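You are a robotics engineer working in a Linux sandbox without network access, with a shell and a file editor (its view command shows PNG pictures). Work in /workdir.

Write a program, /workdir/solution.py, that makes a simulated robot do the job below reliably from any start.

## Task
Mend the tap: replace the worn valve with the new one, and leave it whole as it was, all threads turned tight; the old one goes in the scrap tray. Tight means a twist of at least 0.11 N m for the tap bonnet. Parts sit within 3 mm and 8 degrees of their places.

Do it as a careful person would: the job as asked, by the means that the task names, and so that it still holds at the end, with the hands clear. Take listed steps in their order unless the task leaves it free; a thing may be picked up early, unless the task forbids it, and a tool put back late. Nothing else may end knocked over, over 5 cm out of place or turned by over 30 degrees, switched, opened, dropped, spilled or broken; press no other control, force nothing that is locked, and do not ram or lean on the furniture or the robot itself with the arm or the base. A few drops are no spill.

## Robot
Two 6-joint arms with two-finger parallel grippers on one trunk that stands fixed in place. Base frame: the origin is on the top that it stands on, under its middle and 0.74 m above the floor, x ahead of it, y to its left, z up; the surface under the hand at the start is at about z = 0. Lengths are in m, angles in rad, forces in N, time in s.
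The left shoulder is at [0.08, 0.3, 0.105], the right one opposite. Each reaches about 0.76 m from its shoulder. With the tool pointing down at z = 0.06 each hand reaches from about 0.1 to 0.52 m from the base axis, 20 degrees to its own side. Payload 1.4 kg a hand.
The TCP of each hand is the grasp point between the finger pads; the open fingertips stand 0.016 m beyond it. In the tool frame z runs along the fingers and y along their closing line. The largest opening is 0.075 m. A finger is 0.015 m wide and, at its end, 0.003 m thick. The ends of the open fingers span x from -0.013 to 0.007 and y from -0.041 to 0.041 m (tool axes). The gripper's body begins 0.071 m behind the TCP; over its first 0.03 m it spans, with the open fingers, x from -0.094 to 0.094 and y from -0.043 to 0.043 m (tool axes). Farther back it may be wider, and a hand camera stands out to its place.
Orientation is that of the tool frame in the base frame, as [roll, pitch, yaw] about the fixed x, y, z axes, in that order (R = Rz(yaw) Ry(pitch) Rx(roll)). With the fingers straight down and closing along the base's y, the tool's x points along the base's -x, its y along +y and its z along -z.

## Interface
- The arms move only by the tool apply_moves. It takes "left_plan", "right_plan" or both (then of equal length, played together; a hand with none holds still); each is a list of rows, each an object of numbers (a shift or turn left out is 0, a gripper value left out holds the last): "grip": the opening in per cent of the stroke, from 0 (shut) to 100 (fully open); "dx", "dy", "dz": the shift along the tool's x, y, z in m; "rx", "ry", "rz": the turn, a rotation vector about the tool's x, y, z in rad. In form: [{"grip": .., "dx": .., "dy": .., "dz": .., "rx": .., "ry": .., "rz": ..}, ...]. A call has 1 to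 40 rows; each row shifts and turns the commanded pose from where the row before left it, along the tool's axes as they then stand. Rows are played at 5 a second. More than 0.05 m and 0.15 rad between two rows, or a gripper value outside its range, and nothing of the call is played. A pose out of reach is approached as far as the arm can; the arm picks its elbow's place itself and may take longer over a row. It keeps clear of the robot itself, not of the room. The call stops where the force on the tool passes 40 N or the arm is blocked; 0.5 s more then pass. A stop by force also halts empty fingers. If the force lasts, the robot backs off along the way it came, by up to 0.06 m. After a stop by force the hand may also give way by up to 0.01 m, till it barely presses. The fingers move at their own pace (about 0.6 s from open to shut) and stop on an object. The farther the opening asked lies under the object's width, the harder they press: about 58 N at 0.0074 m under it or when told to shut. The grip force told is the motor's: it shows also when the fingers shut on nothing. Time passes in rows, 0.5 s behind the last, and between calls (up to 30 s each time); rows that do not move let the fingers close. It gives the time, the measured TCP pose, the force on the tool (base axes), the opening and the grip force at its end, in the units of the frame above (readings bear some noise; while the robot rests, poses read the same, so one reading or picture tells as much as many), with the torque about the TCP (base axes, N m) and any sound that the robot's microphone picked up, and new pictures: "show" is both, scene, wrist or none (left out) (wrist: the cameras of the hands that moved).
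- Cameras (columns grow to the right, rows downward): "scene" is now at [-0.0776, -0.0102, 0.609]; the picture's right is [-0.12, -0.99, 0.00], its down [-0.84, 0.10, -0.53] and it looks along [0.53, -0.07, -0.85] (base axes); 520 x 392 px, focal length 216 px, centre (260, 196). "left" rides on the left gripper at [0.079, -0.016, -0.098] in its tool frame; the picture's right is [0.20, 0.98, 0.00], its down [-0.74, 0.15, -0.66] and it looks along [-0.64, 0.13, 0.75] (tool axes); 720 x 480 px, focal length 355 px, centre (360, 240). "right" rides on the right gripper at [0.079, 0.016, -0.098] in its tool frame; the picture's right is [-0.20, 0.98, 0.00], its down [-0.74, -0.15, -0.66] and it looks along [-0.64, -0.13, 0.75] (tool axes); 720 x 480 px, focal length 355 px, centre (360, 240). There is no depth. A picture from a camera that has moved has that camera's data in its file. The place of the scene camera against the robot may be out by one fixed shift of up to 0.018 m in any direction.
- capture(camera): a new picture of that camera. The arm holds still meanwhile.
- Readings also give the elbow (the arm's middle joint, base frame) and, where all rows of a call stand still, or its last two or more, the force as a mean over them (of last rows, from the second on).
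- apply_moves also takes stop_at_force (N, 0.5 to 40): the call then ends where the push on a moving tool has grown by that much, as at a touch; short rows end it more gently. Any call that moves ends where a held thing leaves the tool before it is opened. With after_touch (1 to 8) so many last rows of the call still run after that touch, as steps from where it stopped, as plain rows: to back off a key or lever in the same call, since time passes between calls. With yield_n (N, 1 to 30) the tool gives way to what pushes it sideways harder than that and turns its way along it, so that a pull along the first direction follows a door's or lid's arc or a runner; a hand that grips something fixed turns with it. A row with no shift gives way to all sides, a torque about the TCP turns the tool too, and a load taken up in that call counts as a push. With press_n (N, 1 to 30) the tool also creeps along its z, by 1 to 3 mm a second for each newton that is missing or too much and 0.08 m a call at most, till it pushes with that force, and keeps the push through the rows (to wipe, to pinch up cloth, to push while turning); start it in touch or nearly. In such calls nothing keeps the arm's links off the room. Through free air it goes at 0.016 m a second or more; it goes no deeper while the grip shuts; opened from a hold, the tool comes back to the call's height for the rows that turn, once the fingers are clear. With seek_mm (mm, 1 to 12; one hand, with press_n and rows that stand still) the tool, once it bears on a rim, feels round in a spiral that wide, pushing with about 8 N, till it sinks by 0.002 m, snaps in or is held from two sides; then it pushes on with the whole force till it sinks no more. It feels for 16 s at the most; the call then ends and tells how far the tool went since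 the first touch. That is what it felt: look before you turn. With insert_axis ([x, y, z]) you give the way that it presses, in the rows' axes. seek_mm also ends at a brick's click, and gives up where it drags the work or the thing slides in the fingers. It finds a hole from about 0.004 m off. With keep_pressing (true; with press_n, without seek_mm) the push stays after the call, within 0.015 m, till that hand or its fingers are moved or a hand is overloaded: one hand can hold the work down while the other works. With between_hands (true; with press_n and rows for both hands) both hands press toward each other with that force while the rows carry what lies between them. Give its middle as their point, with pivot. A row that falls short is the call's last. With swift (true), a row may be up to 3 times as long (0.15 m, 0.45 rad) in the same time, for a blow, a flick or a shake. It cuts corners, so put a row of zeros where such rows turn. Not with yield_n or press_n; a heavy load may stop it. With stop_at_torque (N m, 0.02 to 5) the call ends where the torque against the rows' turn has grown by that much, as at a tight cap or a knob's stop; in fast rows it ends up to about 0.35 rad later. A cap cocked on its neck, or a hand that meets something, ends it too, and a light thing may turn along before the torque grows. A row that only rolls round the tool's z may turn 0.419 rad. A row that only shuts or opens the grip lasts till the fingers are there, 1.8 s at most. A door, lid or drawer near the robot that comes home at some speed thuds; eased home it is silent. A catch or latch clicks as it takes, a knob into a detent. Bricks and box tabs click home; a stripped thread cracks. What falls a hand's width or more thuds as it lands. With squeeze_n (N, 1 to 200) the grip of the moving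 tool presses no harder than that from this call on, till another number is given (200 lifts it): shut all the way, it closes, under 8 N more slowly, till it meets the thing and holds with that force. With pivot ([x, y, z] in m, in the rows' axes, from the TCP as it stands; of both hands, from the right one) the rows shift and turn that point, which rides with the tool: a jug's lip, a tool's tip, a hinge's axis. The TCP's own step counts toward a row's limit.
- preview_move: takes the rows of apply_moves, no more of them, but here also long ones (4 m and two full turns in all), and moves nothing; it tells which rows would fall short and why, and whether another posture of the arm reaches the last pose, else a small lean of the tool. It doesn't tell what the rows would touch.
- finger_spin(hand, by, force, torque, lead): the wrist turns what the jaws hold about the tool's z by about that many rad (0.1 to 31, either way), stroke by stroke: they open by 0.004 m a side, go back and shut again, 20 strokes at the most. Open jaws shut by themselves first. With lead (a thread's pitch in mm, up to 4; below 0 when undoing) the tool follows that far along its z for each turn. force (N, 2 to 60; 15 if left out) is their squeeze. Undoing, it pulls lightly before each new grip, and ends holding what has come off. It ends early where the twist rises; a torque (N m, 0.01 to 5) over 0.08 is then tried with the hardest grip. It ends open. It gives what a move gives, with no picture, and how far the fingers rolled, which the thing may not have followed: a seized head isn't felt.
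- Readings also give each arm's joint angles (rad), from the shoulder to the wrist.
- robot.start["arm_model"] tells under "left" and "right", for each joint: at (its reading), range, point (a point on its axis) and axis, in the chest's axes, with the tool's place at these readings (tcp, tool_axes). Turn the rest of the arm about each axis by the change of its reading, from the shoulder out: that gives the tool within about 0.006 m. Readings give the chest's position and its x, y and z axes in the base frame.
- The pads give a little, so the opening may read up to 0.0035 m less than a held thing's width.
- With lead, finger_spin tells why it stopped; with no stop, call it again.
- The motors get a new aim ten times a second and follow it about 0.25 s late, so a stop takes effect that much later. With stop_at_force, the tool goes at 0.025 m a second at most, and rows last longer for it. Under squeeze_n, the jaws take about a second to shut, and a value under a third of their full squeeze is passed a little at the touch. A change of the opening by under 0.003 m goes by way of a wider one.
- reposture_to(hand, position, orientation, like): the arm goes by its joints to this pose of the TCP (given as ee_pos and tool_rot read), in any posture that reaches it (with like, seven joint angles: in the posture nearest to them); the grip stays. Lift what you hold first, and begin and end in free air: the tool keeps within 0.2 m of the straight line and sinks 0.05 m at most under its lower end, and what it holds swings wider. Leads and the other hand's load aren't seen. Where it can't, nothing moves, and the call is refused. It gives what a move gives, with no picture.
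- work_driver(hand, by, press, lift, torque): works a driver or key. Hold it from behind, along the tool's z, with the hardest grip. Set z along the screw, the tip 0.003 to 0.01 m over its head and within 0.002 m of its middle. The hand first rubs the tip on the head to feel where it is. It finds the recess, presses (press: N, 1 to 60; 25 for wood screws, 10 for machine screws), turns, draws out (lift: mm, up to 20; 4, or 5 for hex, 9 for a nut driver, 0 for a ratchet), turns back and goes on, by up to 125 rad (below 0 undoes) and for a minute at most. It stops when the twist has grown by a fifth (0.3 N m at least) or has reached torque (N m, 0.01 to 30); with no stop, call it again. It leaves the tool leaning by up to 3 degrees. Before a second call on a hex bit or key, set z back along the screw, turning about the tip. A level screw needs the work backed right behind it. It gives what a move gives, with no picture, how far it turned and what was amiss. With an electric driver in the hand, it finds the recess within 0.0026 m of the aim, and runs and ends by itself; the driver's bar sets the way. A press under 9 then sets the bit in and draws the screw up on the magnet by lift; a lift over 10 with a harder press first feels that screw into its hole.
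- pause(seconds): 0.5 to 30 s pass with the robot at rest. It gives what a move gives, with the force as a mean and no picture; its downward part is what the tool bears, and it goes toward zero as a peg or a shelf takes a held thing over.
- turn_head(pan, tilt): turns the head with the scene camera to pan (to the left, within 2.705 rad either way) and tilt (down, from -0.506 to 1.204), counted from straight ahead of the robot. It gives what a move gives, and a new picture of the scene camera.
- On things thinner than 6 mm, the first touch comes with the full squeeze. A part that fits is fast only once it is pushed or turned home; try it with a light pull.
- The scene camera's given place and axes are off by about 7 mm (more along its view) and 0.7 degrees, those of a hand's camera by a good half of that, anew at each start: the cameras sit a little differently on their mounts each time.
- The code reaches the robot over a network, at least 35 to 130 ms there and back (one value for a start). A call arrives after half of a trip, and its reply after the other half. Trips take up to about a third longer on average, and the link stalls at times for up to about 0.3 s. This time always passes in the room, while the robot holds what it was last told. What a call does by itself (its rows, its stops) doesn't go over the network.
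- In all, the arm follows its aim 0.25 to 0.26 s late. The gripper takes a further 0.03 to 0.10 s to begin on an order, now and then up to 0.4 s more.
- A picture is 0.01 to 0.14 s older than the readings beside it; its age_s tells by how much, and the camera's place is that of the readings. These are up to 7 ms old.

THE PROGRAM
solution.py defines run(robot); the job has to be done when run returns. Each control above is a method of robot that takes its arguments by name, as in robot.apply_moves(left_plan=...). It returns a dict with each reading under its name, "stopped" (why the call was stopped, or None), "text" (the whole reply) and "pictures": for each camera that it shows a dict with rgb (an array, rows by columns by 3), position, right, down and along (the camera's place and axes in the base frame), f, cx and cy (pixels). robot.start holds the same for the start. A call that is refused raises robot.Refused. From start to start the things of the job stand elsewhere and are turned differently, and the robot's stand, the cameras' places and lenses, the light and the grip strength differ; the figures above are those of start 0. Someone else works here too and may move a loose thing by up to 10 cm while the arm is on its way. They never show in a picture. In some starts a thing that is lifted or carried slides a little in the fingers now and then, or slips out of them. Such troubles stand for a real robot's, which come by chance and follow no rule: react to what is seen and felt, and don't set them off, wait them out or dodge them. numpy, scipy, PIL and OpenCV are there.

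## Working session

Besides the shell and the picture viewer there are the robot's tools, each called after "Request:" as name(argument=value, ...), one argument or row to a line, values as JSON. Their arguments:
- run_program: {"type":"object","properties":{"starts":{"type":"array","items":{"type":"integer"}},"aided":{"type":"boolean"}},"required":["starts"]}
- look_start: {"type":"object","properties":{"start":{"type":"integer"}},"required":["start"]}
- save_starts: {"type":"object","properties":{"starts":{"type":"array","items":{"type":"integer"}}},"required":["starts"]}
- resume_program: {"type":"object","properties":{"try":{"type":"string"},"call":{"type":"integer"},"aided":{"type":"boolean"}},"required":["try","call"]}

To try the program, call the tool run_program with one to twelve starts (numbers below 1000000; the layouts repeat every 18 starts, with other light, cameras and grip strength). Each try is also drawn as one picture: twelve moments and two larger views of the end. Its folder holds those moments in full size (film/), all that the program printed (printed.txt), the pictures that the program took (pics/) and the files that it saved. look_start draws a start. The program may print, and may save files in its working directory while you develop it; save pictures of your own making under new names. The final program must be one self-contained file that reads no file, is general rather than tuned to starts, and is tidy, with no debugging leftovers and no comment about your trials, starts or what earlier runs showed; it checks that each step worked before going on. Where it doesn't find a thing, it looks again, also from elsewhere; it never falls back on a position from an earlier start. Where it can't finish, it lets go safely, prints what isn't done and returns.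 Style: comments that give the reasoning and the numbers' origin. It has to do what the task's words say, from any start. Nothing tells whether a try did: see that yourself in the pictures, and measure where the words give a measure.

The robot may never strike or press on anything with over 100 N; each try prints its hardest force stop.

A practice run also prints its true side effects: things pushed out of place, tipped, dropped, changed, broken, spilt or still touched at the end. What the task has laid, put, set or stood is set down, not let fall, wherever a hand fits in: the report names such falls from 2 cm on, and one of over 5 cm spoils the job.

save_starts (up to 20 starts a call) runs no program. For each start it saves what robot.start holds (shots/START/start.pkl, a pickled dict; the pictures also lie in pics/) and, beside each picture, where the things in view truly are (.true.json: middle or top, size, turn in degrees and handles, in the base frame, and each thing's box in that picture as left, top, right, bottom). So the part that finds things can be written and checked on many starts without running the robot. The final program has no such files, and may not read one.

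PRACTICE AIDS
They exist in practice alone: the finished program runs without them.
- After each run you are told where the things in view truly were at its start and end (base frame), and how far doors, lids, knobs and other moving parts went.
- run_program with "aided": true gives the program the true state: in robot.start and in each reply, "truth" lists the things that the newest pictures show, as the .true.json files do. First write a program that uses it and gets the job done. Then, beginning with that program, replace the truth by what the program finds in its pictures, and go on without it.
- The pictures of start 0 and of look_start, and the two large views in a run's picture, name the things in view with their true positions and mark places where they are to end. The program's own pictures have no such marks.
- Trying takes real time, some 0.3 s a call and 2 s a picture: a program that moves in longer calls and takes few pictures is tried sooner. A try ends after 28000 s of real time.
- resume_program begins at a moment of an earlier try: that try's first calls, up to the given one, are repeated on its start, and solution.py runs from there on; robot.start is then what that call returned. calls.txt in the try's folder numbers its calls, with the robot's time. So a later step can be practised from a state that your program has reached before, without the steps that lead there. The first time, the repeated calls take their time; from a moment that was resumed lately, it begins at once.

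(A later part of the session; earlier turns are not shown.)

```bash
cd /workdir && cat src/00_head.py src/10_arm.py src/20_shape.py src/25_models.py
```

```text
"""Mend the dispenser tap: swap its worn valve for the new one.

The right arm pulls the lever off, undoes the bonnet, lifts out the spring and
stands all three on the bench. The worn valve goes in the scrap tray. Then the
new valve, the spring, the bonnet and the lever go on, in that order.

The parts fit to about 1 mm, but the arm's readings are out by up to 15 mm and
6 degrees. So edge models of the tap, the parts and the fingers are fitted to
the hand's pictures, and a Kalman filter learns the arm's errors from them.
Every step is checked; after a trouble the part is found and the step redone.

Lengths are in m and angles in rad, unless told otherwise. Poses are 4 x 4
matrices. A part's frame is at the middle of its foot, with z along its axis.
"""
from contextlib import suppress
from functools import cached_property

import cv2
import numpy as np
from scipy.ndimage import gaussian_filter1d
from scipy.spatial import ConvexHull

MM = 1e-3
UP = np.array([0.0, 0.0, 1.0])


class Trouble(Exception):
    """A step did not work; the text says which."""


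# ---------------------------------------------------------------- poses

def rot(v):
    """The rotation matrix of a rotation vector."""
    return cv2.Rodrigues(np.asarray(v, float))[0]


def rotvec(R):
    """The rotation vector of a matrix that turns by less than half a turn."""
    w = np.array([R[2, 1] - R[1, 2], R[0, 2] - R[2, 0], R[1, 0] - R[0, 1]]) / 2
    size = np.linalg.norm(w)
    return w * np.arctan2(size, (np.trace(R) - 1) / 2) / max(size, 1e-12)


def pose(p=(0, 0, 0), R=np.eye(3)):
    T = np.eye(4)
    T[:3, :3], T[:3, 3] = R, p
    return T


def upright(p, yaw=0.0):
    return pose(p, rot(UP * yaw))


def inv(T):
    return pose(-T[:3, 3] @ T[:3, :3], T[:3, :3].T)


def carried(T, points):
    """Points of T's frame, in the outer frame."""
    return np.asarray(points) @ T[:3, :3].T + T[:3, 3]


def nudged(T, d):
    """T shifted by d[:3] and turned about its own origin by d[3:]."""
    return pose(T[:3, 3] + d[:3], rot(d[3:]) @ T[:3, :3])


def gap(A, B):
    """The nudge that takes A to B."""
    return np.r_[B[:3, 3] - A[:3, 3], rotvec(B[:3, :3] @ A[:3, :3].T)]


def alike(A, B):
    """Are two poses within 10 mm and 0.5 rad of each other?"""
    cosine = (np.trace(A[:3, :3].T @ B[:3, :3]) - 1) / 2
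    return np.linalg.norm((A - B)[:3, 3]) < 10 * MM and cosine > np.cos(0.5)


def raised(T, height):
    return pose(T[:3, 3] + UP * height, T[:3, :3])


def wrap(angle):
    return (angle + np.pi) % (2 * np.pi) - np.pi


def tool_at(p, yaw, pitch=0.0):
    """Fingers down, the camera behind them as seen along yaw; pitch swings them forward."""
    return pose(p, rot(UP * yaw) @ rot([0, -pitch, 0]) @ np.diag([-1.0, 1.0, -1.0]))


def heading(T):
    """Which way a thing's x points."""
    return np.arctan2(T[1, 0], T[0, 0])


def lying(T):
    return T[2, 2] < 0.7


def askew(in_hand):
    """The angle between a part's axis and the fingers."""
    return np.arccos(np.clip(-in_hand[2, 2], -1, 1))


def yaw_of(tool):
    """The yaw that tool_at would take; told by the closing line, so pitch does not matter."""
    return np.arctan2(-tool[0, 1], tool[1, 1])


def damped(J, miss, damping):
    """The least-squares step that makes up a miss."""
    return np.linalg.solve(J.T @ J + damping * np.eye(J.shape[1]), J.T @ miss)


def grid(*axes):
    """Every combination of values, one to a row."""
    return np.stack(np.meshgrid(*axes, indexing="ij"), -1).reshape(-1, len(axes))


def spread(sideways, height, tilt, yaw=0.001):
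    """The covariance of a pose from its errors in mm and rad."""
    return np.diag(np.r_[np.array([sideways, sideways, height]) * MM, tilt, tilt, yaw] ** 2)


def frame_of(picture):
    """A camera's pose as told; the told axes are rounded, so they are squared up."""
    u, _, v = np.linalg.svd(np.array([picture[k] for k in ("right", "down", "along")]).T)
    return pose(picture["position"], u @ v)


# ---------------------------------------------------------------- the arm

JOINTS = [0, 1, 3, 4, 5, 6]  # the third of the seven readings is a dummy
# Friction keeps each joint about this far behind its aim (rad). The first
# figure includes that joint's gear play, which its motor does not read.
LAG = np.array([8.0, 8.0, 8.0, 6.0, 5.0, 3.0]) * 1e-3
PLAY = 2.5e-3
STROKE = 75 * MM
# What the pictures have to teach, as slices of one vector: the joints' zero
# errors, the arm's shift on the bench, the camera's seat, the tap's place.
ZEROS, SHIFT, SEAT, TAP = slice(0, 6), slice(6, 9), slice(9, 15), slice(15, 17)


class Arm:
    """The right arm. Poses going in and out are true ones, over a bench at z = 0."""

    def __init__(self, robot):
        self.robot = robot
        start = robot.start
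        model, chest = start["arm_model"]["right"], np.array(start["chest position"])
        self.home = np.array(model["at"])[JOINTS]
        self.limits = np.array(model["range"])[JOINTS]
        self.points = np.array(model["point"])[JOINTS] + chest
        self.axes = np.array(model["axis"])[JOINTS]
        self.axes /= np.linalg.norm(self.axes, axis=1)[:, None]
        u, _, v = np.linalg.svd(np.array(model["tool_axes"]).T)
        self.tcp = pose(np.array(model["tcp"]) + chest, u @ v)
        self.q = np.array(start["right_joint angles"])[JOINTS]
        self.heard = ""
        self.read(start)
        self.aim = self.q.copy()
        self.mount = inv(self.fk(self.q)[0]) @ frame_of(start["pictures"]["right"])
        self.forget()

    def forget(self):
        """Go back to what is known before any picture."""
        # The brief gives 2 to 6 degrees but only some millimetres at the
        # fingertips, so the shift is expected to cancel most of the zero errors.
        errors = np.r_[[0.04] * 6, [0.007] * 3, [0.004] * 3, [0.007] * 3, [0.02] * 2]
        mix = np.eye(17)
        mix[SHIFT, ZEROS] = -self.fk(self.ik(tool_at([0.25, -0.2, 0.1], 0.5), self.home))[1][:3]
        self.state, self.cov = np.zeros(17), mix @ np.diag(errors ** 2) @ mix.T

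    def fk(self, q):
        """The tool's pose and Jacobian in the maker's model."""
        R, t = np.eye(3), np.zeros(3)
        points, axes = np.empty((6, 3)), np.empty((6, 3))
        for i in range(6):
            points[i], axes[i] = R @ self.points[i] + t, R @ self.axes[i]
            R = R @ rot(self.axes[i] * (q[i] - self.home[i]))
            t = points[i] - R @ self.points[i]
        T = pose(t, R) @ self.tcp
        return T, np.vstack([np.cross(axes, T[:3, 3] - points).T, axes.T])

    def ik(self, T, q, stop=np.inf):
        """Newton's steps from q. Where the wrist would bend beyond stop, the tool leans instead."""
        for _ in range(40):
            now, J = self.fk(q)
            miss = gap(now, T)
            step = damped(J, miss, 1e-6)
            if q[3] + step[3] > stop:
                miss -= J[:, 3] * (stop - q[3])
                J[:3, 3] = 0
                step = damped(J, miss, 1e-6)
                step[3] = stop - q[3]
            size = np.abs(step).max()
            q = q + step * 0.4 / max(size, 0.4)
            if size < 1e-5:
                break
        return q

    def read(self, reply):
        """Joints are worked out from the pose reading, which has more digits than theirs."""
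        roll, pitch, yaw = reply["right_tool_rot"]
        R = rot([0, 0, yaw]) @ rot([0, pitch, 0]) @ rot([roll, 0, 0])
        q = self.ik(pose(reply["right_ee_pos"], R), np.array(reply["right_joint angles"])[JOINTS])
        q[0] = np.clip(self.q[0], q[0] - PLAY, q[0] + PLAY)
        self.reply, self.q, self.width = reply, q, reply["right_width"]
        self.heard += str(reply.get("heard", ""))

    def tool(self, state=None):
        state = self.state if state is None else state
        return pose(state[SHIFT]) @ self.fk(self.q + state[ZEROS])[0]

    def seat(self, state=None):
        """The camera's pose in the tool's frame."""
        return nudged(self.mount, (self.state if state is None else state)[SEAT])

    def bearing(self, p):
        """The direction of a point from the arm's foot."""
        return np.arctan2(p[1] - self.points[0, 1], p[0] - self.points[0, 0])

    def solve(self, T, q=None, lean=False):
        """The joints for a true pose. High up, the wrist cannot point straight down: lean allows for that."""
        if q is None:
            bearing = self.bearing(T[:3, 3])
            q = np.array([bearing, 0.2, 1.8, 1.1, 1.57, wrap(bearing - yaw_of(T))])
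        zeros = self.state[ZEROS]
        stop = self.limits[3, 1] + zeros[3] - 0.025 if lean else np.inf
        return self.ik(pose(-self.state[SHIFT]) @ T, q + zeros, stop) - zeros

    def room(self, q):
        """How far the nearest joint is from its stop."""
        return min((q - self.limits[:, 0]).min(), (self.limits[:, 1] - q).min())

    def rows(self, aims):
        """Rows from the present aim through these joint aims."""
        rows, before = [], self.fk(self.aim)[0]
        for q in aims:
            after = self.fk(q)[0]
            step = inv(before) @ after
            rows.append(dict(zip(("dx", "dy", "dz", "rx", "ry", "rz"),
                                 np.r_[step[:3, 3], rotvec(step[:3, :3])].tolist())))
            before = after
        return rows

    def split(self, before, after):
        """Joint aims up to after, close enough for a row each (0.05 m, 0.15 rad)."""
        d = gap(self.fk(before)[0], self.fk(after)[0])
        if np.linalg.norm(d[:3]) < 0.048 and np.linalg.norm(d[3:]) < 0.147:
            return [after]
        return self.split(before, (before + after) / 2) + self.split((before + after) / 2, after)

    def play(self, aims, opening=None, **options):
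        """Run through joint aims, 40 rows to a call."""
        path = [q for before, after in zip([self.aim] + aims, aims) for q in self.split(before, after)]
        for first in range(0, len(path), 40):
            aims = path[first:first + 40]
            rows = self.rows(aims)
            if opening is not None:
                rows[0]["grip"] = min(100.0, 100 * opening / STROKE)
            try:
                self.read(self.robot.apply_moves(right_plan=rows, **options))
            except self.robot.Refused as refusal:
                raise Trouble(f"a move was refused: {refusal}") from refusal
            self.aim = aims[-1]
            if self.reply["stopped"] or "out of reach" in self.reply["text"]:
                self.aim = self.q.copy()
                raise Trouble(f"a move ended early: {self.reply['stopped'] or 'out of reach'}")

    def follow(self, poses, opening=None, free=True, **options):
        """One row per pose; each joint's aim leads by its lag on the side it moves to."""
        q, lead, aims = self.q, self.aim - self.q, []
        for T in poses:
            after = self.solve(T, q, lean=True)
            step = after - q
            lead = np.clip(lead + np.sign(step) * np.maximum(np.abs(step) - 0.001, 0) * 4, -LAG, LAG)
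            aims.append(np.clip(after + lead, self.limits[:, 0] + 0.005, self.limits[:, 1] - 0.005))
            q = after
        self.play(aims, opening, **options)
        if free:
            # The robot's own aim cannot be read and drifts from this one. In
            # free air the lead has to be the expected one, which sets it right.
            self.aim = self.aim - np.clip((self.aim - self.q - lead) / 2, -0.004, 0.004)

    def move(self, T, pace=20 * MM, **options):
        """Go straight to T, at so much a row."""
        now = self.tool()
        d = gap(now, T)
        n = int(max(np.linalg.norm(d[:3]) / pace, np.linalg.norm(d[3:]) / 0.12)) + 1
        self.follow([nudged(now, d * k / n) for k in range(1, n + 1)], **options)

    def trim(self, T, within=0.8 * MM, tip=(0, 0, 0)):
        """Bring a point of the tool to where it is in pose T, to within so much sideways.

        The joints stick and slip in jumps of 3 to 7 mrad, up to 1.5 mm each.
        So only three are used, the shoulder for the height and two of the
        wrist for the rest, and each is urged on a little until it has gone.
        """
        used = [1, 3, 4]
        for _ in range(14):
            tool, J = self.tool(), self.fk(self.q + self.state[ZEROS])[1]
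            J = (J[:3] + np.cross(J[3:].T, tool[:3, :3] @ tip).T)[:, used]
            miss = carried(T, tip) - carried(tool, tip)
            need = damped(J, miss, 4e-4)
            urged = np.abs(need) * np.linalg.norm(J, axis=0) > [1.2 * MM, within, within]
            if not urged.any():
                return
            way, size = np.sign(need), np.minimum(np.abs(need), 0.008)
            lead = (self.aim - self.q)[used]
            more = way * np.minimum(np.maximum(way * lead + np.maximum(size, 0.0025), 0.003 + size), 0.03)
            aim = self.aim.copy()
            aim[used] = self.q[used] + np.where(urged, more, lead)
            self.play([np.clip(aim, *self.limits.T)])

    def dip(self, depth):
        """Sink by the shoulder alone. At the tap's height that goes straight down, without sideways jumps."""
        turn = -depth / self.fk(self.q)[1][2, 1]
        aims = [self.aim.copy() for _ in range(3)]
        for k, aim in enumerate(aims):
            aim[1] = self.q[1] + np.sign(turn) * LAG[1] + turn * (k + 1) / 3
        self.play(aims)

    def relax(self, opening=None, **options):
        """Aim at where the arm is, so that it stays there when the fingers move."""
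        self.play([self.q.copy()] * (1 if opening is None else 3), opening, **options)

    def grip(self, opening, **options):
        self.play([self.aim, self.aim], opening, **options)

    def learn(self, G, d, prior, after):
        """Kalman update from a fit that moved G @ state by d and narrowed prior to after."""
        K = self.cov @ G.T @ np.linalg.inv(prior)
        self.state = self.state + K @ d
        self.cov = self.cov - K @ (prior - after) @ K.T


# ---------------------------------------------------------------- shapes and their edges

def circle(r, z, n):
    a = np.linspace(0, 2 * np.pi, n, endpoint=False)
    return (np.c_[r * np.cos(a), r * np.sin(a), np.full(n, z)],
            np.c_[-np.sin(a), np.cos(a), np.zeros(n)])


class Shape:
    """Sample points on a rigid thing's edges, and the convex pieces that hide them.

    Sizes go in as millimetres. They were measured once, by fitting these
    same edges to pictures from many sides.
    """

    def __init__(self):
        self.points, self.tangents = np.empty((0, 3)), np.empty((0, 3))
        self.double = np.empty(0, bool)
        self.outlines, self.solids, self.corners = [], [], []

    def edge(self, points, tangents, double=False):
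        """double: a chamfer or wire, which shows as a thin line rather than as a step."""
        self.points = np.vstack([self.points, points * MM])
        self.tangents = np.vstack([self.tangents, tangents])
        self.double = np.r_[self.double, np.full(len(points), double)]

    def line(self, a, b, n, double=False):
        a, b = np.array(a, float), np.array(b, float)
        along = (np.arange(n)[:, None] + 0.5) / n
        self.edge(a + (b - a) * along, np.tile((b - a) / np.linalg.norm(b - a), (n, 1)), double)

    def ring(self, r, z, n, frame=np.eye(4), double=False):
        points, tangents = circle(r, z, n)
        self.edge(carried(frame, points), tangents @ frame[:3, :3].T, double)

    def solid(self, corners):
        corners = np.array(corners, float) * MM
        planes = ConvexHull(corners).equations
        self.solids.append(planes[np.unique(planes.round(5), axis=0, return_index=True)[1]])
        self.corners.append(corners)

    def box(self, xs, ys, zs):
        self.solid([[x, y, z] for x in xs for y in ys for z in zs])

    def rod(self, r, z0, z1, n=0, frame=np.eye(4), top=None):
        """A cylinder, or a cone with that top radius; n samples on each flank."""
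        self.solid(carried(frame, np.vstack([circle(r, z0, 20)[0], circle(top or r, z1, 20)[0]])))
        if n:
            self.outlines.append((r, z0 + (z1 - z0) * (np.arange(n) + 0.5) / n, frame))

    def add(self, other, height):
        """Take in another shape, standing at a height (m) on this one's axis."""
        self.edge((other.points + UP * height) / MM, other.tangents, other.double)
        self.outlines += [(r, z + height / MM, frame) for r, z, frame in other.outlines]
        for corners in other.corners:
            self.solid((corners + UP * height) / MM)

    def hides(self, points, eye):
        """Which points lie behind a solid, by over 0.3 mm, as seen from the eye."""
        hidden = np.zeros(len(points), bool)
        for planes in self.solids:
            height = points @ planes[:, :3].T + planes[:, 3] + 0.3 * MM
            slope = (eye - points) @ planes[:, :3].T
            cut = -height / np.where(slope == 0, 1e-12, slope)
            hidden |= np.where(slope < 0, cut, 0).max(1) < np.where(slope >= 0, cut, 1).min(1)
        return hidden

    def distance(self, points):
        """A lower bound on how far the nearest of the points is from the solids."""
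        return min((points @ planes[:, :3].T + planes[:, 3]).max(1).min() for planes in self.solids)

    def seen(self, eye):
        """The edges in sight of an eye, all in the thing's own frame."""
        points, tangents, double = [self.points], [self.tangents], [self.double]
        for r, heights, frame in self.outlines:
            x, y, _ = carried(inv(frame), eye / MM)
            for a in np.arctan2(y, x) + np.array([-1, 1]) * np.arccos(min(r / np.hypot(x, y), 1)):
                flank = np.array([r * np.cos(a), r * np.sin(a), 0]) + np.outer(heights, UP)
                points.append(carried(frame, flank) * MM)
                tangents.append(np.tile(frame[:3, 2], (len(heights), 1)))
                double.append(np.zeros(len(heights), bool))
        points, tangents, double = np.vstack(points), np.vstack(tangents), np.concatenate(double)
        keep = ~self.hides(points, eye)
        return points[keep], tangents[keep], double[keep]


RIM = 95.5 * MM  # the top of the tap's open neck
PATCH = np.array([-12, 0, 126]) * MM  # the middle of the lever's blue top, in the tap's frame


def finger_shape(width):
    """Both fingers at an opening, in the tool's frame. Corners: x, thickness, z."""
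    corners = np.array([[3.6, 0.3, 16.9], [5.1, 2.6, 16.3], [5.3, 7.4, -11.4], [5.0, 25.7, -54.9],
                        [-8.1, -0.5, 13.8], [-49.5, 2.0, -32.8],
                        [5.3, 0.7, -11.4], [5.0, 2.5, -54.9], [-30.5, 1.0, -11.4],
                        [-24.0, 7.4, -11.4], [-6.5, 2.6, 13.8], [-49.5, 18.0, -44.0]])
    shape = Shape()
    for side in (-1, 1):
        c = (corners + [0, width / MM / 2, 0]) * [1, side, 1]
        for a, b, n in ((0, 1, 2), (1, 2, 10), (2, 3, 16), (0, 4, 4), (4, 5, 16)):
            inset = (c[b] - c[a]) * (0.3 if n == 2 else 0.1)
            shape.line(c[a] + inset, c[b] - inset, n)
        shape.solid(c[[0, 1, 2, 4, 6, 8, 9, 10]])
        shape.solid(c[[2, 3, 5, 6, 7, 8, 9, 11]])
    return shape


def stand_shape(bare):
    """The tap's body on its bracket, about the point of the bench under its axis."""
    shape = Shape()
    x0, x1, y = -12.3, 58.9, 44.7
    plate = [(x0, -y, 3), (x0, y, 3), (x1, y, 3), (x1, -y, 3)]
    for a, b in zip(plate, plate[1:] + plate[:1]):
        shape.line(a, b, 24, double=True)
    for x in (-3.7, 33.4):
        for y in (-36, 36):
            shape.ring(3.6, 4.8, 10, pose([x, y, 0]))
    front, back, y, top = 44.0, 47.0, 34.5, 87.8
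    shape.box((front, back), (-y, y), (0, top))
    for x in (front, back):
        shape.line((x, -y, top), (x, y, top), 24, double=True)
    for side in (-y, y):
        shape.line((front, side, 6), (front, side, top), 16, double=True)
    inlet = pose([0, 0, 68.3], np.array([[0, 0, 1.0], [1, 0, 0], [0, 1, 0]]))
    shape.rod(8.9, 16, 39.3, 8, inlet)
    shape.rod(16.8, 39.3, front, frame=inlet)
    shape.rod(15.5, back, back + 8, frame=inlet)
    shape.ring(16.8, 39.3, 30, inlet)
    shape.ring(16.8, front - 0.5, 30, inlet)
    shape.rod(15.9, 65, 84, 6)
    shape.ring(15.9, 65, 40)
    shape.rod(6.7, 37, 65)
    shape.ring(6.7, 37, 16)
    if bare:
        shape.rod(13.2, 84, RIM / MM)
        shape.ring(11.2, RIM / MM, 40)
    return shape


def valve_shape():
    shape = Shape()
    shape.rod(10.5, 1.5, 15, 6)
    shape.rod(10.4, 1.5, 0, top=9.2)
    shape.rod(4.45, 15, 45, 10)
    for r, z, n in ((10.5, 1.5, 32), (10.5, 15, 32), (4.45, 15, 12), (4.45, 45, 16), (3.0, 47, 10)):
        shape.ring(r, z, n)
    return shape


def spring_shape():
    shape = Shape()
    shape.rod(6.35, 0.8, 21.0, 8)
    shape.ring(6.35, 0.5, 24)
    shape.ring(6.35, 21.3, 24)
    return shape


def bonnet_shape():
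    shape = Shape()
    shape.rod(17.9, 0, 21.4, 8)
    shape.rod(17.7, 21.4, 26, top=11)
    shape.rod(10.75, 26, 40.6, 5)
    for r, z, n in ((18.0, 0, 40), (18.4, 21.3, 40), (10.75, 40.6, 30), (9.8, 41.8, 30)):
        shape.ring(r, z, n)
    return shape


def lever_shape():
    """The hub, with the blade toward -x."""
    shape = Shape()
    shape.rod(14.3, 0, 15.4, 6)
    shape.ring(14.3, 0, 40)
    shape.ring(14.3, 15.4, 40)
    blade = [(-13, 7.2), (-36, 10.2), (-40.5, 7)]
    shape.solid([[x, side * y, z] for x, y in blade for side in (-1, 1) for z in (11.1, 16.4)])
    for z in (11.1, 16.4):
        shape.line((-40.5, -5, z), (-40.5, 5, z), 4)
        for side in (-1, 1):
            shape.line((-15, side * 7.55, z), (-35, side * 10.1, z), 8)
    return shape


def tray_shape():
    shape = Shape()
    for side in (-1, 1):
        shape.box((side * 39.5, side * 42.5), (-55, 55), (0, 25))
        shape.box((-42.5, 42.5), (side * 52, side * 55), (0, 25))
    return shape


def leaflet_shape():
    """An A3 sheet that leans back from its foot, made wider since its ends are not looked for."""
    shape = Shape()
    shape.solid([[x, y, z] for x, z in ((0, 0), (130, 265), (200, 0)) for y in (-400, 400)])
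    return shape


def hand_points(opening):
    """Points all over the fingers, the gripper's under side and the camera (tool's frame)."""
    half, points = opening / MM / 2, []
    for z in np.linspace(-45, 16, 8):
        back = np.interp(z, [-45, -33, 14], [-60, -50, -8])
        thick = np.interp(z, [-55, -11, 16], [26, 7.5, 2.6])
        points.append(grid(np.linspace(back, 5, 5), [-half - thick, -half, half, half + thick], [z]))
    xs = np.linspace(-94, 10, 9)
    points.append(grid(xs, np.linspace(-1, 1, 9) * (half + 26), [-45]))
    points.append(grid(xs, [-46, 46], [-62, -80, -100]))
    points.append(grid(np.linspace(68, 96, 3), np.linspace(2, 30, 3), [-87]))
    return np.vstack(points) * MM
```

```bash
cd /workdir && cat src/30_view.py src/50_bench.py src/60_hand.py
```

```text
# ---------------------------------------------------------------- pictures

# Scratches and soft shadows stay under this slope of log brightness per pixel; outlines exceed it.
PLAIN = 0.045


class View:
    """One picture, its camera's pose, and the known things that may hide others."""

    def __init__(self, picture, camera):
        self.rgb = np.asarray(picture["rgb"])[..., :3].astype(np.float32)
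        self.f, self.camera = picture["f"], camera
        self.centre = np.array([picture["cx"], picture["cy"]]) - 0.5  # pixel centres count from 0
        # Logarithms make an edge's strength independent of light and colour cast.
        self.log = np.log(cv2.GaussianBlur(self.rgb, (0, 0), 0.6) + 20)
        self.light, self.tint = self.log.mean(2), self.log[..., 0] - self.log[..., 2]
        self.screens = {}

    def project(self, points):
        local = carried(inv(self.camera), points)
        return self.f * local[..., :2] / np.maximum(local[..., 2:], 1e-3) + self.centre

    def rays(self, pixels):
        flat = (np.asarray(pixels, float) - self.centre) / self.f
        return np.concatenate([flat, np.ones_like(flat[..., :1])], -1) @ self.camera[:3, :3].T

    def on_level(self, pixels, z):
        """Where the rays through pixels come down to a height."""
        rays, eye = self.rays(pixels), self.camera[:3, 3]
        return eye + rays * (z - eye[2]) / np.minimum(rays[..., 2:], -1e-3)

    def within(self, pixels, margin=4):
        size = np.array(self.rgb.shape[1::-1])
        return ((pixels > margin) & (pixels < size - margin)).all(-1)

    def sample(self, image, points, outside=0.0):
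        """An image of this picture's size, read where points show in it."""
        pixels = self.project(points)
        inside = self.within(pixels, 1)
        columns, rows = np.round(pixels * inside[:, None]).astype(int).T
        return np.where(inside, image[rows, columns], outside)

    def gradients(self):
        return [cv2.Sobel(self.log, cv2.CV_32F, *axis) / 8 for axis in ((1, 0), (0, 1))]

    @cached_property
    def slope(self):
        gx, gy = self.gradients()
        return np.sqrt((gx * gx + gy * gy).mean(2))

    def edges(self, shape, T):
        """A shape's edges in sight: points, pixels, normals in the picture, double or not."""
        eye = self.camera[:3, 3]
        points, tangents, double = shape.seen(carried(inv(T), eye))
        points, tangents = carried(T, points), tangents @ T[:3, :3].T
        pixels = self.project(points)
        along = self.project(points + 1e-4 * tangents) - pixels
        along /= np.linalg.norm(along, axis=1)[:, None] + 1e-12
        keep = self.within(pixels)
        # A screen's own edge would be taken for the shape's within about 1 mm of it.
        sideways = np.cross(tangents, points - eye)
        sideways *= MM / (np.linalg.norm(sideways, axis=1)[:, None] + 1e-12)
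        for screen, place in self.screens.values():
            for side in (-1, 1) if screen is not shape else ():
                local = carried(inv(place), (points + side * sideways)[keep])
                keep[keep] = ~screen.hides(local, carried(inv(place), eye))
        return points[keep], pixels[keep], np.c_[-along[:, 1], along[:, 0]][keep], double[keep]

    def profiles(self, pixels, normals, reach):
        """The picture across each edge point, in half pixels, averaged over 5 px along it."""
        across = np.arange(-reach - 0.5, reach + 0.6, 0.5)
        along = np.arange(-2, 3)[:, None] * normals[:, None, None, ::-1] * [1, -1]
        spots = pixels[:, None, None] + across[:, None, None] * normals[:, None, None] + along
        spots = spots.reshape(len(pixels), -1, 2).astype(np.float32)
        values = cv2.remap(self.log, spots, None, cv2.INTER_LINEAR, borderMode=cv2.BORDER_REPLICATE)
        return across[1:-1], values.reshape(len(pixels), -1, 5, 3).mean(2)

    def nearest_steps(self, pixels, normals, double, blur):
        """For each edge point the offset of the likeliest step, and a weight for its clearness."""
        across, values = self.profiles(pixels, normals, int(2.5 * blur + 2))
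        step = np.sqrt(((values[:, 2:] - values[:, :-2]) ** 2).mean(2))
        step[double] = np.sqrt(gaussian_filter1d(step[double] ** 2, 2.0, axis=1))
        inner = step[:, 1:-1]
        peak = (inner >= step[:, :-2]) & (inner > step[:, 2:])
        merit = peak * inner / (inner + 0.05) * np.exp(-0.5 * (across[1:-1] / blur) ** 2)
        i, k = np.arange(len(step)), merit.argmax(1) + 1
        a, b, c = step[i, k - 1], step[i, k], step[i, k + 1]
        offset = across[k] + np.clip(0.25 * (a - c) / np.minimum(a - 2 * b + c, -1e-9), -0.25, 0.25)
        return offset, (merit.max(1) > 0) * b ** 2 / (b ** 2 + 0.03 ** 2)

    def fit(self, shape, T, prior, first=None, blurs=(3.0, 2.0, 1.2, 0.8, 0.8)):
        """Nudge a shape from T until its edges lie on the picture's.

        Gives the nudge of T, its covariance, and the share of edge points
        that found a clear step within 0.8 px.
        """
        d = np.zeros(6) if first is None else first
        cov, share, stiffness = prior, 0.0, np.linalg.inv(prior)
        for blur in blurs:
            now = nudged(T, d)
            points, pixels, normals, double = self.edges(shape, now)
            if len(points) < 12:
                return d, prior, 0.0
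            offset, clear = self.nearest_steps(pixels, normals, double, blur)
            J = np.array([((self.project(carried(nudged(now, e) @ inv(now), points)) - pixels)
                           * normals).sum(1) for e in 1e-5 * np.eye(6)]).T / 1e-5
            change = np.zeros(6)
            for _ in range(4):
                miss = offset - J @ change
                weight = clear / (1 + (2 * miss / blur) ** 2) / blur ** 2
                cov = np.linalg.inv(J.T @ (weight[:, None] * J) + stiffness)
                change = cov @ (J.T @ (weight * offset) - stiffness @ d)
            d = gap(T, nudged(now, change))
            share = (clear * (np.abs(offset - J @ change) < 0.8)).mean()
        return d, cov, share

    @cached_property
    def edge_maps(self):
        """For eight directions, how much each pixel looks like an edge with that normal."""
        gx, gy = self.gradients()
        xx, xy, yy = (gx * gx).mean(2), (gx * gy).mean(2), (gy * gy).mean(2)
        maps = []
        for a in np.arange(8) * np.pi / 8:
            c, s = np.float32(np.cos(a)), np.float32(np.sin(a))
            across = np.sqrt(np.maximum(c * c * xx + 2 * c * s * xy + s * s * yy, 0))
            along = np.sqrt(np.maximum(xx + yy - across ** 2, 0))
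            maps.append(cv2.GaussianBlur((across / (across + along + 0.02)) ** 2, (0, 0), 1.0))
        return maps

    @staticmethod
    def kinds(normals):
        """Which of the eight edge maps goes with each normal."""
        return np.round(np.arctan2(normals[:, 1], normals[:, 0]) * 8 / np.pi).astype(int) % 8

    def slide(self, shape, T, reach):
        """The mean edge likeness for each shift of the shape's picture, up to reach px."""
        _, pixels, normals, _ = self.edges(shape, T)
        size = 2 * reach + 1
        score = np.zeros((size, size), np.float32)
        for (x, y), kind in zip(pixels, self.kinds(normals)):
            score += cv2.getRectSubPix(self.edge_maps[kind], (size, size), (x, y))
        return score / max(len(pixels), 12)

    def search(self, shape, T, nudges, reach):
        """The best of these nudges, each also slid across the picture: a start for fit."""
        best = (-1.0, None)
        for d in nudges:
            now = nudged(T, d)
            score = self.slide(shape, now, reach)
            if score.max() > best[0]:
                y, x = np.array(np.unravel_index(score.argmax(), score.shape)) - reach
                swung = self.camera @ pose(R=rot([-y / self.f, x / self.f, 0])) @ inv(self.camera)
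                best = (score.max(), gap(T, swung @ now))
        return best[1]

    def painted(self, things, margin):
        """A mask of (shape, pose) pairs, grown by so many pixels."""
        mask = np.zeros(self.rgb.shape[:2], np.uint8)
        for shape, place in things:
            for corners in shape.corners:
                corners = carried(place, corners)
                if carried(inv(self.camera), corners)[:, 2].min() > 0.01:
                    outline = cv2.convexHull(self.project(corners).round().astype(np.int32))
                    cv2.fillConvexPoly(mask, outline, 1)
        return self.grown(mask, margin)

    @staticmethod
    def grown(mask, margin):
        return cv2.dilate(mask.astype(np.uint8), np.ones((2 * margin + 1,) * 2, np.uint8)) > 0

    def covered(self, margin, but=None):
        """A mask of the known things, but for one shape."""
        return self.painted([screen for screen in self.screens.values() if screen[0] is not but], margin)

    def in_sight(self, shape, T):
        """The share of a shape's edges that neither the screens nor the picture's border hide."""
        facing = shape.seen(carried(inv(T), self.camera[:3, 3]))[0]
        return len(self.edges(shape, T)[0]) / max(len(facing), 1)

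    def front(self, T, r, z0, z1):
        """Points on the near side of a cylinder about a pose's z (mm)."""
        x, y, _ = carried(inv(T), self.camera[:3, 3])
        a, z = grid(np.arctan2(y, x) + np.array([-0.25, 0, 0.25]), np.arange(z0, z1)).T
        return carried(T, np.c_[r * np.cos(a), r * np.sin(a), z] * MM)

    def plain(self, mask):
        """The share of a mask that shows bare bench: smooth, and lighter than the black robot."""
        return ((self.slope < PLAIN) & (self.rgb.max(2) > 45))[mask].mean() if mask.any() else 0.0

    def outlined(self, mask, rim):
        """The share of a mask's rim pixels that have an edge of their direction within 1 px."""
        soft = cv2.GaussianBlur(mask.astype(np.float32), (0, 0), 1.5)
        normals = np.stack([cv2.Sobel(soft, cv2.CV_32F, *axis)[rim] for axis in ((1, 0), (0, 1))], 1)
        found = np.array([self.grown(edges > 0.12, 1)[rim] for edges in self.edge_maps])
        return found[self.kinds(normals), np.arange(len(normals))].mean()

    def stands_out(self, shape, T, coloured):
        """Is a whole thing there, rather than a bit of something else?

        It has bare bench round it, an unbroken outline and one colour. And it is not
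        black: in log brightness brown is up to 0.7 under the bench, black 1 or more.
        """
        free, inside = ~self.covered(4, shape), self.painted([(shape, T)], 0)
        band = self.grown(inside, 10) & ~self.grown(inside, 4) & free
        rim = inside & self.grown(~inside, 1) & free
        core = ~self.grown(~inside, 2) & ~self.painted([self.screens["fingers"]], 2)
        return (rim.any() and core.any() and self.plain(band) > 0.75
                and self.outlined(inside, rim) > 0.88 and coloured[core].mean() > 0.85
                and np.median(self.light[band]) - np.median(self.light[core]) < 0.85)

    def usual(self, image, points, but):
        """The median of an image over those points that no other screen hides."""
        keep = self.within(self.project(points))
        for screen, place in self.screens.values():
            if screen is not but:
                keep &= ~screen.hides(carried(inv(place), points), carried(inv(place), self.camera[:3, 3]))
        return np.median(self.sample(image, points[keep])) if keep.any() else np.nan

    def blobs(self, mask, least):
        """The pixels of each patch of a mask, the largest first."""
        _, labels, stats, _ = cv2.connectedComponentsWithStats(mask.astype(np.uint8))
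        order = [k for k in 1 + np.argsort(-stats[1:, 4]) if stats[k, 4] >= least]
        return [np.argwhere(labels == k)[:, ::-1] for k in order]

    # Colours are told by differences of log red, green and blue, which shade hardly changes.

    def blue(self):
        r, g, b = np.moveaxis(self.log, 2, 0)
        return (b - r > 0.4) & (b - g > 0.15)

    def brown(self):
        r, g, b = np.moveaxis(self.log, 2, 0)
        return (r - b > 0.4) & (g - b > 0.45 * (r - b))

    def red(self):
        r, g, b = np.moveaxis(self.log, 2, 0)
        return (r - g > 0.45) & (r - b > 0.45) & (g - b < 0.25)


# ---------------------------------------------------------------- the head's picture

class Bench:
    """What the head's camera tells about the bench: roughly, but all at once."""

    def __init__(self, picture):
        self.view = View(picture, frame_of(picture))
        self.leaflet = self.find_leaflet()

    def find_leaflet(self):
        """The leaflet's pose, from the nearest long edge where the grey bench turns to paper."""
        view, best = self.view, (0.0, None)
        along = np.c_[np.zeros(60), np.linspace(-0.15, 0.15, 60), np.zeros(60)]
        for x in np.arange(0.25, 0.62, 0.002):
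            for yaw in np.radians(np.arange(-30, 31, 1.5)):
                T = upright([x, -0.13, 0], yaw)
                near, far = (view.sample(view.light, carried(T, along + [d, 0, 0])) for d in (-0.004, 0.004))
                share = np.clip((far - near) / 0.15, -1, 1).mean()
                if share > best[0]:
                    best = (share, T)
            if best[0] > 0.6 and x > best[1][0, 3] + 0.01:
                return best[1]
        return best[1]

    def shift(self, error):
        """Line this picture up with the hand's find of the tap. Over 45 mm apart, they are two things."""
        if np.linalg.norm(error[:2]) < 0.045:
            self.view.camera[:2, 3] += error[:2]
            self.leaflet[:2, 3] += error[:2]

    def on_top(self, points):
        """Which points lie in front of the leaflet."""
        return carried(inv(self.leaflet), points)[..., 0] < 0

    def levers(self, foot):
        """Where blue things stand at the lever's height, the nearest to a foot first."""
        view = self.view
        spots = [view.on_level(blob, PATCH[2]).mean(0) for blob in view.blobs(view.blue(), 25)]
        return sorted(spots, key=lambda p: np.linalg.norm((p - foot)[:2]))

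    def free(self, points):
        """For points of the bench, how far the plain top reaches all round."""
        view, cell = self.view, 2 * MM
        xs, ys = np.arange(0, 0.5, cell), np.arange(-0.45, 0.15, cell)
        cells = grid(xs, ys, [0.0])
        smooth = view.sample(view.slope, cells, 1.0) < PLAIN
        smooth = (smooth & self.on_top(cells)).reshape(len(xs), len(ys))
        plain = np.zeros(smooth.shape, np.uint8)
        columns, rows = view.blobs(smooth, 1)[0].T
        plain[rows, columns] = 1
        room = cv2.distanceTransform(np.pad(plain, 1), cv2.DIST_L2, 5)[1:-1, 1:-1] * cell
        i, j = np.round((points[:, :2] - [xs[0], ys[0]]) / cell).astype(int).T
        return room[i, j]


# ---------------------------------------------------------------- handling

# The fingertips, or the foot of a held part, pass 10 mm over the tap from here.
CRUISE = 0.16
PADS = np.array([-1.5, 0, 11]) * MM  # the middle of the pads, 5 mm from their ends, in the tool's frame
ASKEW = 0.35  # a part that leans more than this in the fingers is stood down and taken anew
SQUEEZE = 38  # N; on the bonnet's 18 mm radius the pads then pass on over 0.6 N m


class Hand:
    """Moves the hand, clear of all that is known to be on the bench."""

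    def __init__(self, arm, eyes):
        self.arm, self.eyes = arm, eyes
        self.leaflet = leaflet_shape()

    def obstacles(self, but=None):
        eyes = self.eyes
        return [(thing.shape, thing.place) for thing in eyes.on_bench() if thing is not but] + [
            (eyes.tap_shape(eyes.stack), eyes.tap()), (self.leaflet, eyes.bench.leaflet)]

    @staticmethod
    def clearance(T, opening, obstacles):
        """The hand's least distance from obstacles, on its way straight down to T."""
        points = np.vstack([carried(raised(T, h), hand_points(opening)) for h in (0, 0.02, 0.04, 0.07)])
        return min(shape.distance(carried(inv(place), points)) for shape, place in obstacles)

    @staticmethod
    def off_bench(T, opening, least):
        """T, raised to keep the whole hand so far over the bench; None if that takes over 4 mm."""
        lift = least - carried(T, hand_points(opening))[:, 2].min()
        return raised(T, max(lift, 0)) if lift < 4 * MM else None

    def route(self, T, height=CRUISE):
        """Up, across and over T; round the arm's own foot, and without a turn past the wrist's stop."""
        arm = self.arm
        ends = [pose([*end[:2, 3], max(height, end[2, 3])], end[:3, :3]) for end in (arm.tool(), T)]
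        foot = np.r_[arm.points[0, :2], 0]
        radii = [np.linalg.norm((end[:3, 3] - foot)[:2]) for end in ends]
        yaws = [arm.bearing(end[:3, 3]) + wrap(yaw_of(end) - arm.bearing(end[:3, 3])) for end in ends]
        leans = [rotvec(tool_at([0, 0, 0], yaw)[:3, :3].T @ end[:3, :3]) for yaw, end in zip(yaws, ends)]
        rise = int(np.ceil((ends[0][2, 3] - arm.tool()[2, 3]) / 0.02))
        poses = [nudged(arm.tool(), gap(arm.tool(), ends[0]) * k / rise) for k in range(1, rise + 1)]
        n = int(max(np.linalg.norm(gap(*ends)[:3]) / 0.025, abs(yaws[1] - yaws[0]) / 0.13)) + 1
        for s in np.arange(1, n + 1) / n:
            p, yaw, lean = ((1 - s) * a + s * b for a, b in ([end[:3, 3] for end in ends], yaws, leans))
            out = (p - foot) * [1, 1, 0]
            p = p + out * max(min(*radii, 0.17) / np.linalg.norm(out) - 1, 0)
            poses.append(tool_at(p, yaw) @ pose(R=rot(lean)))
        return poses

    def travel(self, T, opening=None, height=CRUISE):
        self.arm.follow(self.route(T, height), opening)

    def reaches(self, T, margin):
        """Ask the robot whether the way to T, and a margin round T, keep clear of its own body."""
        arm = self.arm
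        route = self.route(T)
        poses = route[2::3] + [route[-1], nudged(T, gap(T, route[-1]) / 2)]
        poses += [pose(d) @ T for d in grid([-margin, margin], [-margin, margin], [-margin / 2])]
        reply = arm.robot.preview_move(right_plan=arm.rows([arm.solve(way, lean=True) for way in poses]))
        return "fall short" not in reply["text"]

    def choose(self, options, opening, but=None, least=4 * MM):
        """The best of (cost, tool pose) options: more clearance counts, up to 15 mm."""
        arm, obstacles, ranked = self.arm, self.obstacles(but), []
        for cost, T in options:
            # Leaning by over 0.65 rad brings the forearm, which has no model here, down to the bench.
            roll, lean = abs(wrap(yaw_of(T) - arm.bearing(T[:3, 3]))), np.arccos(min(-T[2, 2], 1))
            if roll < 1.95 and lean < 0.65 and arm.room(arm.solve(T)) > 0.03:
                clear = self.clearance(T, opening, obstacles)
                if clear > least:
                    ranked.append((cost - min(clear, 15 * MM) / (5 * MM), T))
        ranked.sort(key=lambda option: option[0])
        return next((T for margin in (6 * MM, 0) for _, T in ranked[:30] if self.reaches(T, margin)), None)

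    def in_sight(self, T, part, place):
        """The share of a part's edges that other things leave open to the camera at T."""
        eye = (T @ self.arm.seat())[:3, 3]
        points = carried(place, part.shape.points)
        hidden = np.zeros(len(points), bool)
        for shape, where in self.obstacles(part):
            hidden |= shape.hides(carried(inv(where), points), carried(inv(where), eye))
        return 1 - hidden.mean()

    @staticmethod
    def grasp(part, place, yaw, pitch=0.0):
        """The tool's pose with the pads on a part that is at this place."""
        return tool_at(carried(place, UP * part.hold), yaw, pitch) @ pose(-PADS)

    def holds(self, part):
        """The pads give a little, so the opening may differ from the part's width by 3 mm."""
        return abs(self.arm.width - part.width) < 3 * MM

    def close_on(self, part, place):
        """Shut the fingers on a part that is at this place."""
        arm = self.arm
        arm.relax(0, squeeze_n=SQUEEZE)
        if not self.holds(part):
            arm.grip(0)
        if not self.holds(part):
            raise Trouble(f"the fingers missed the {part.name}")
        part.in_hand = part.gripped = inv(arm.tool()) @ place
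        part.in_hand[1, 3] = 0
        part.place, self.eyes.held = None, part

    def look(self):
        """A picture with a part in hand, which must still be there."""
        part = self.eyes.held
        if not self.holds(part):
            raise Trouble(f"the {part.name} has left the fingers")
        return self.eyes.look()

    def look_down(self, spot, T):
        """A picture of a spot on the way to the tool pose T. A leaning hand would look past it."""
        leans = askew(self.eyes.held.in_hand) > ASKEW
        self.travel(tool_at(spot, yaw_of(T)) if leans else T)
        return self.look()

    def let_go(self, part):
        """The push is taken off first, or the soft arm would spring forward as the fingers open."""
        self.arm.relax()
        self.arm.grip(part.opening)
        self.eyes.held = None

    def lower(self, T, beyond=5 * MM):
        """Come down onto T and aim so far beyond it; gives the height over T where the tool rests.

        The arm gives about 1 mm per newton. Going in stages, and ending where
        the tool lags, keeps the push on an obstacle under 8 N.
        """
        over = self.arm.tool()[2, 3] - T[2, 3]
        while True:
            aim = over - 7 * MM if over > 3 * MM else -beyond
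            self.arm.move(raised(T, aim), pace=1.5 * MM, free=False)
            over = self.arm.tool()[2, 3] - T[2, 3]
            if aim == -beyond or over > aim + 3.5 * MM:
                return over
```

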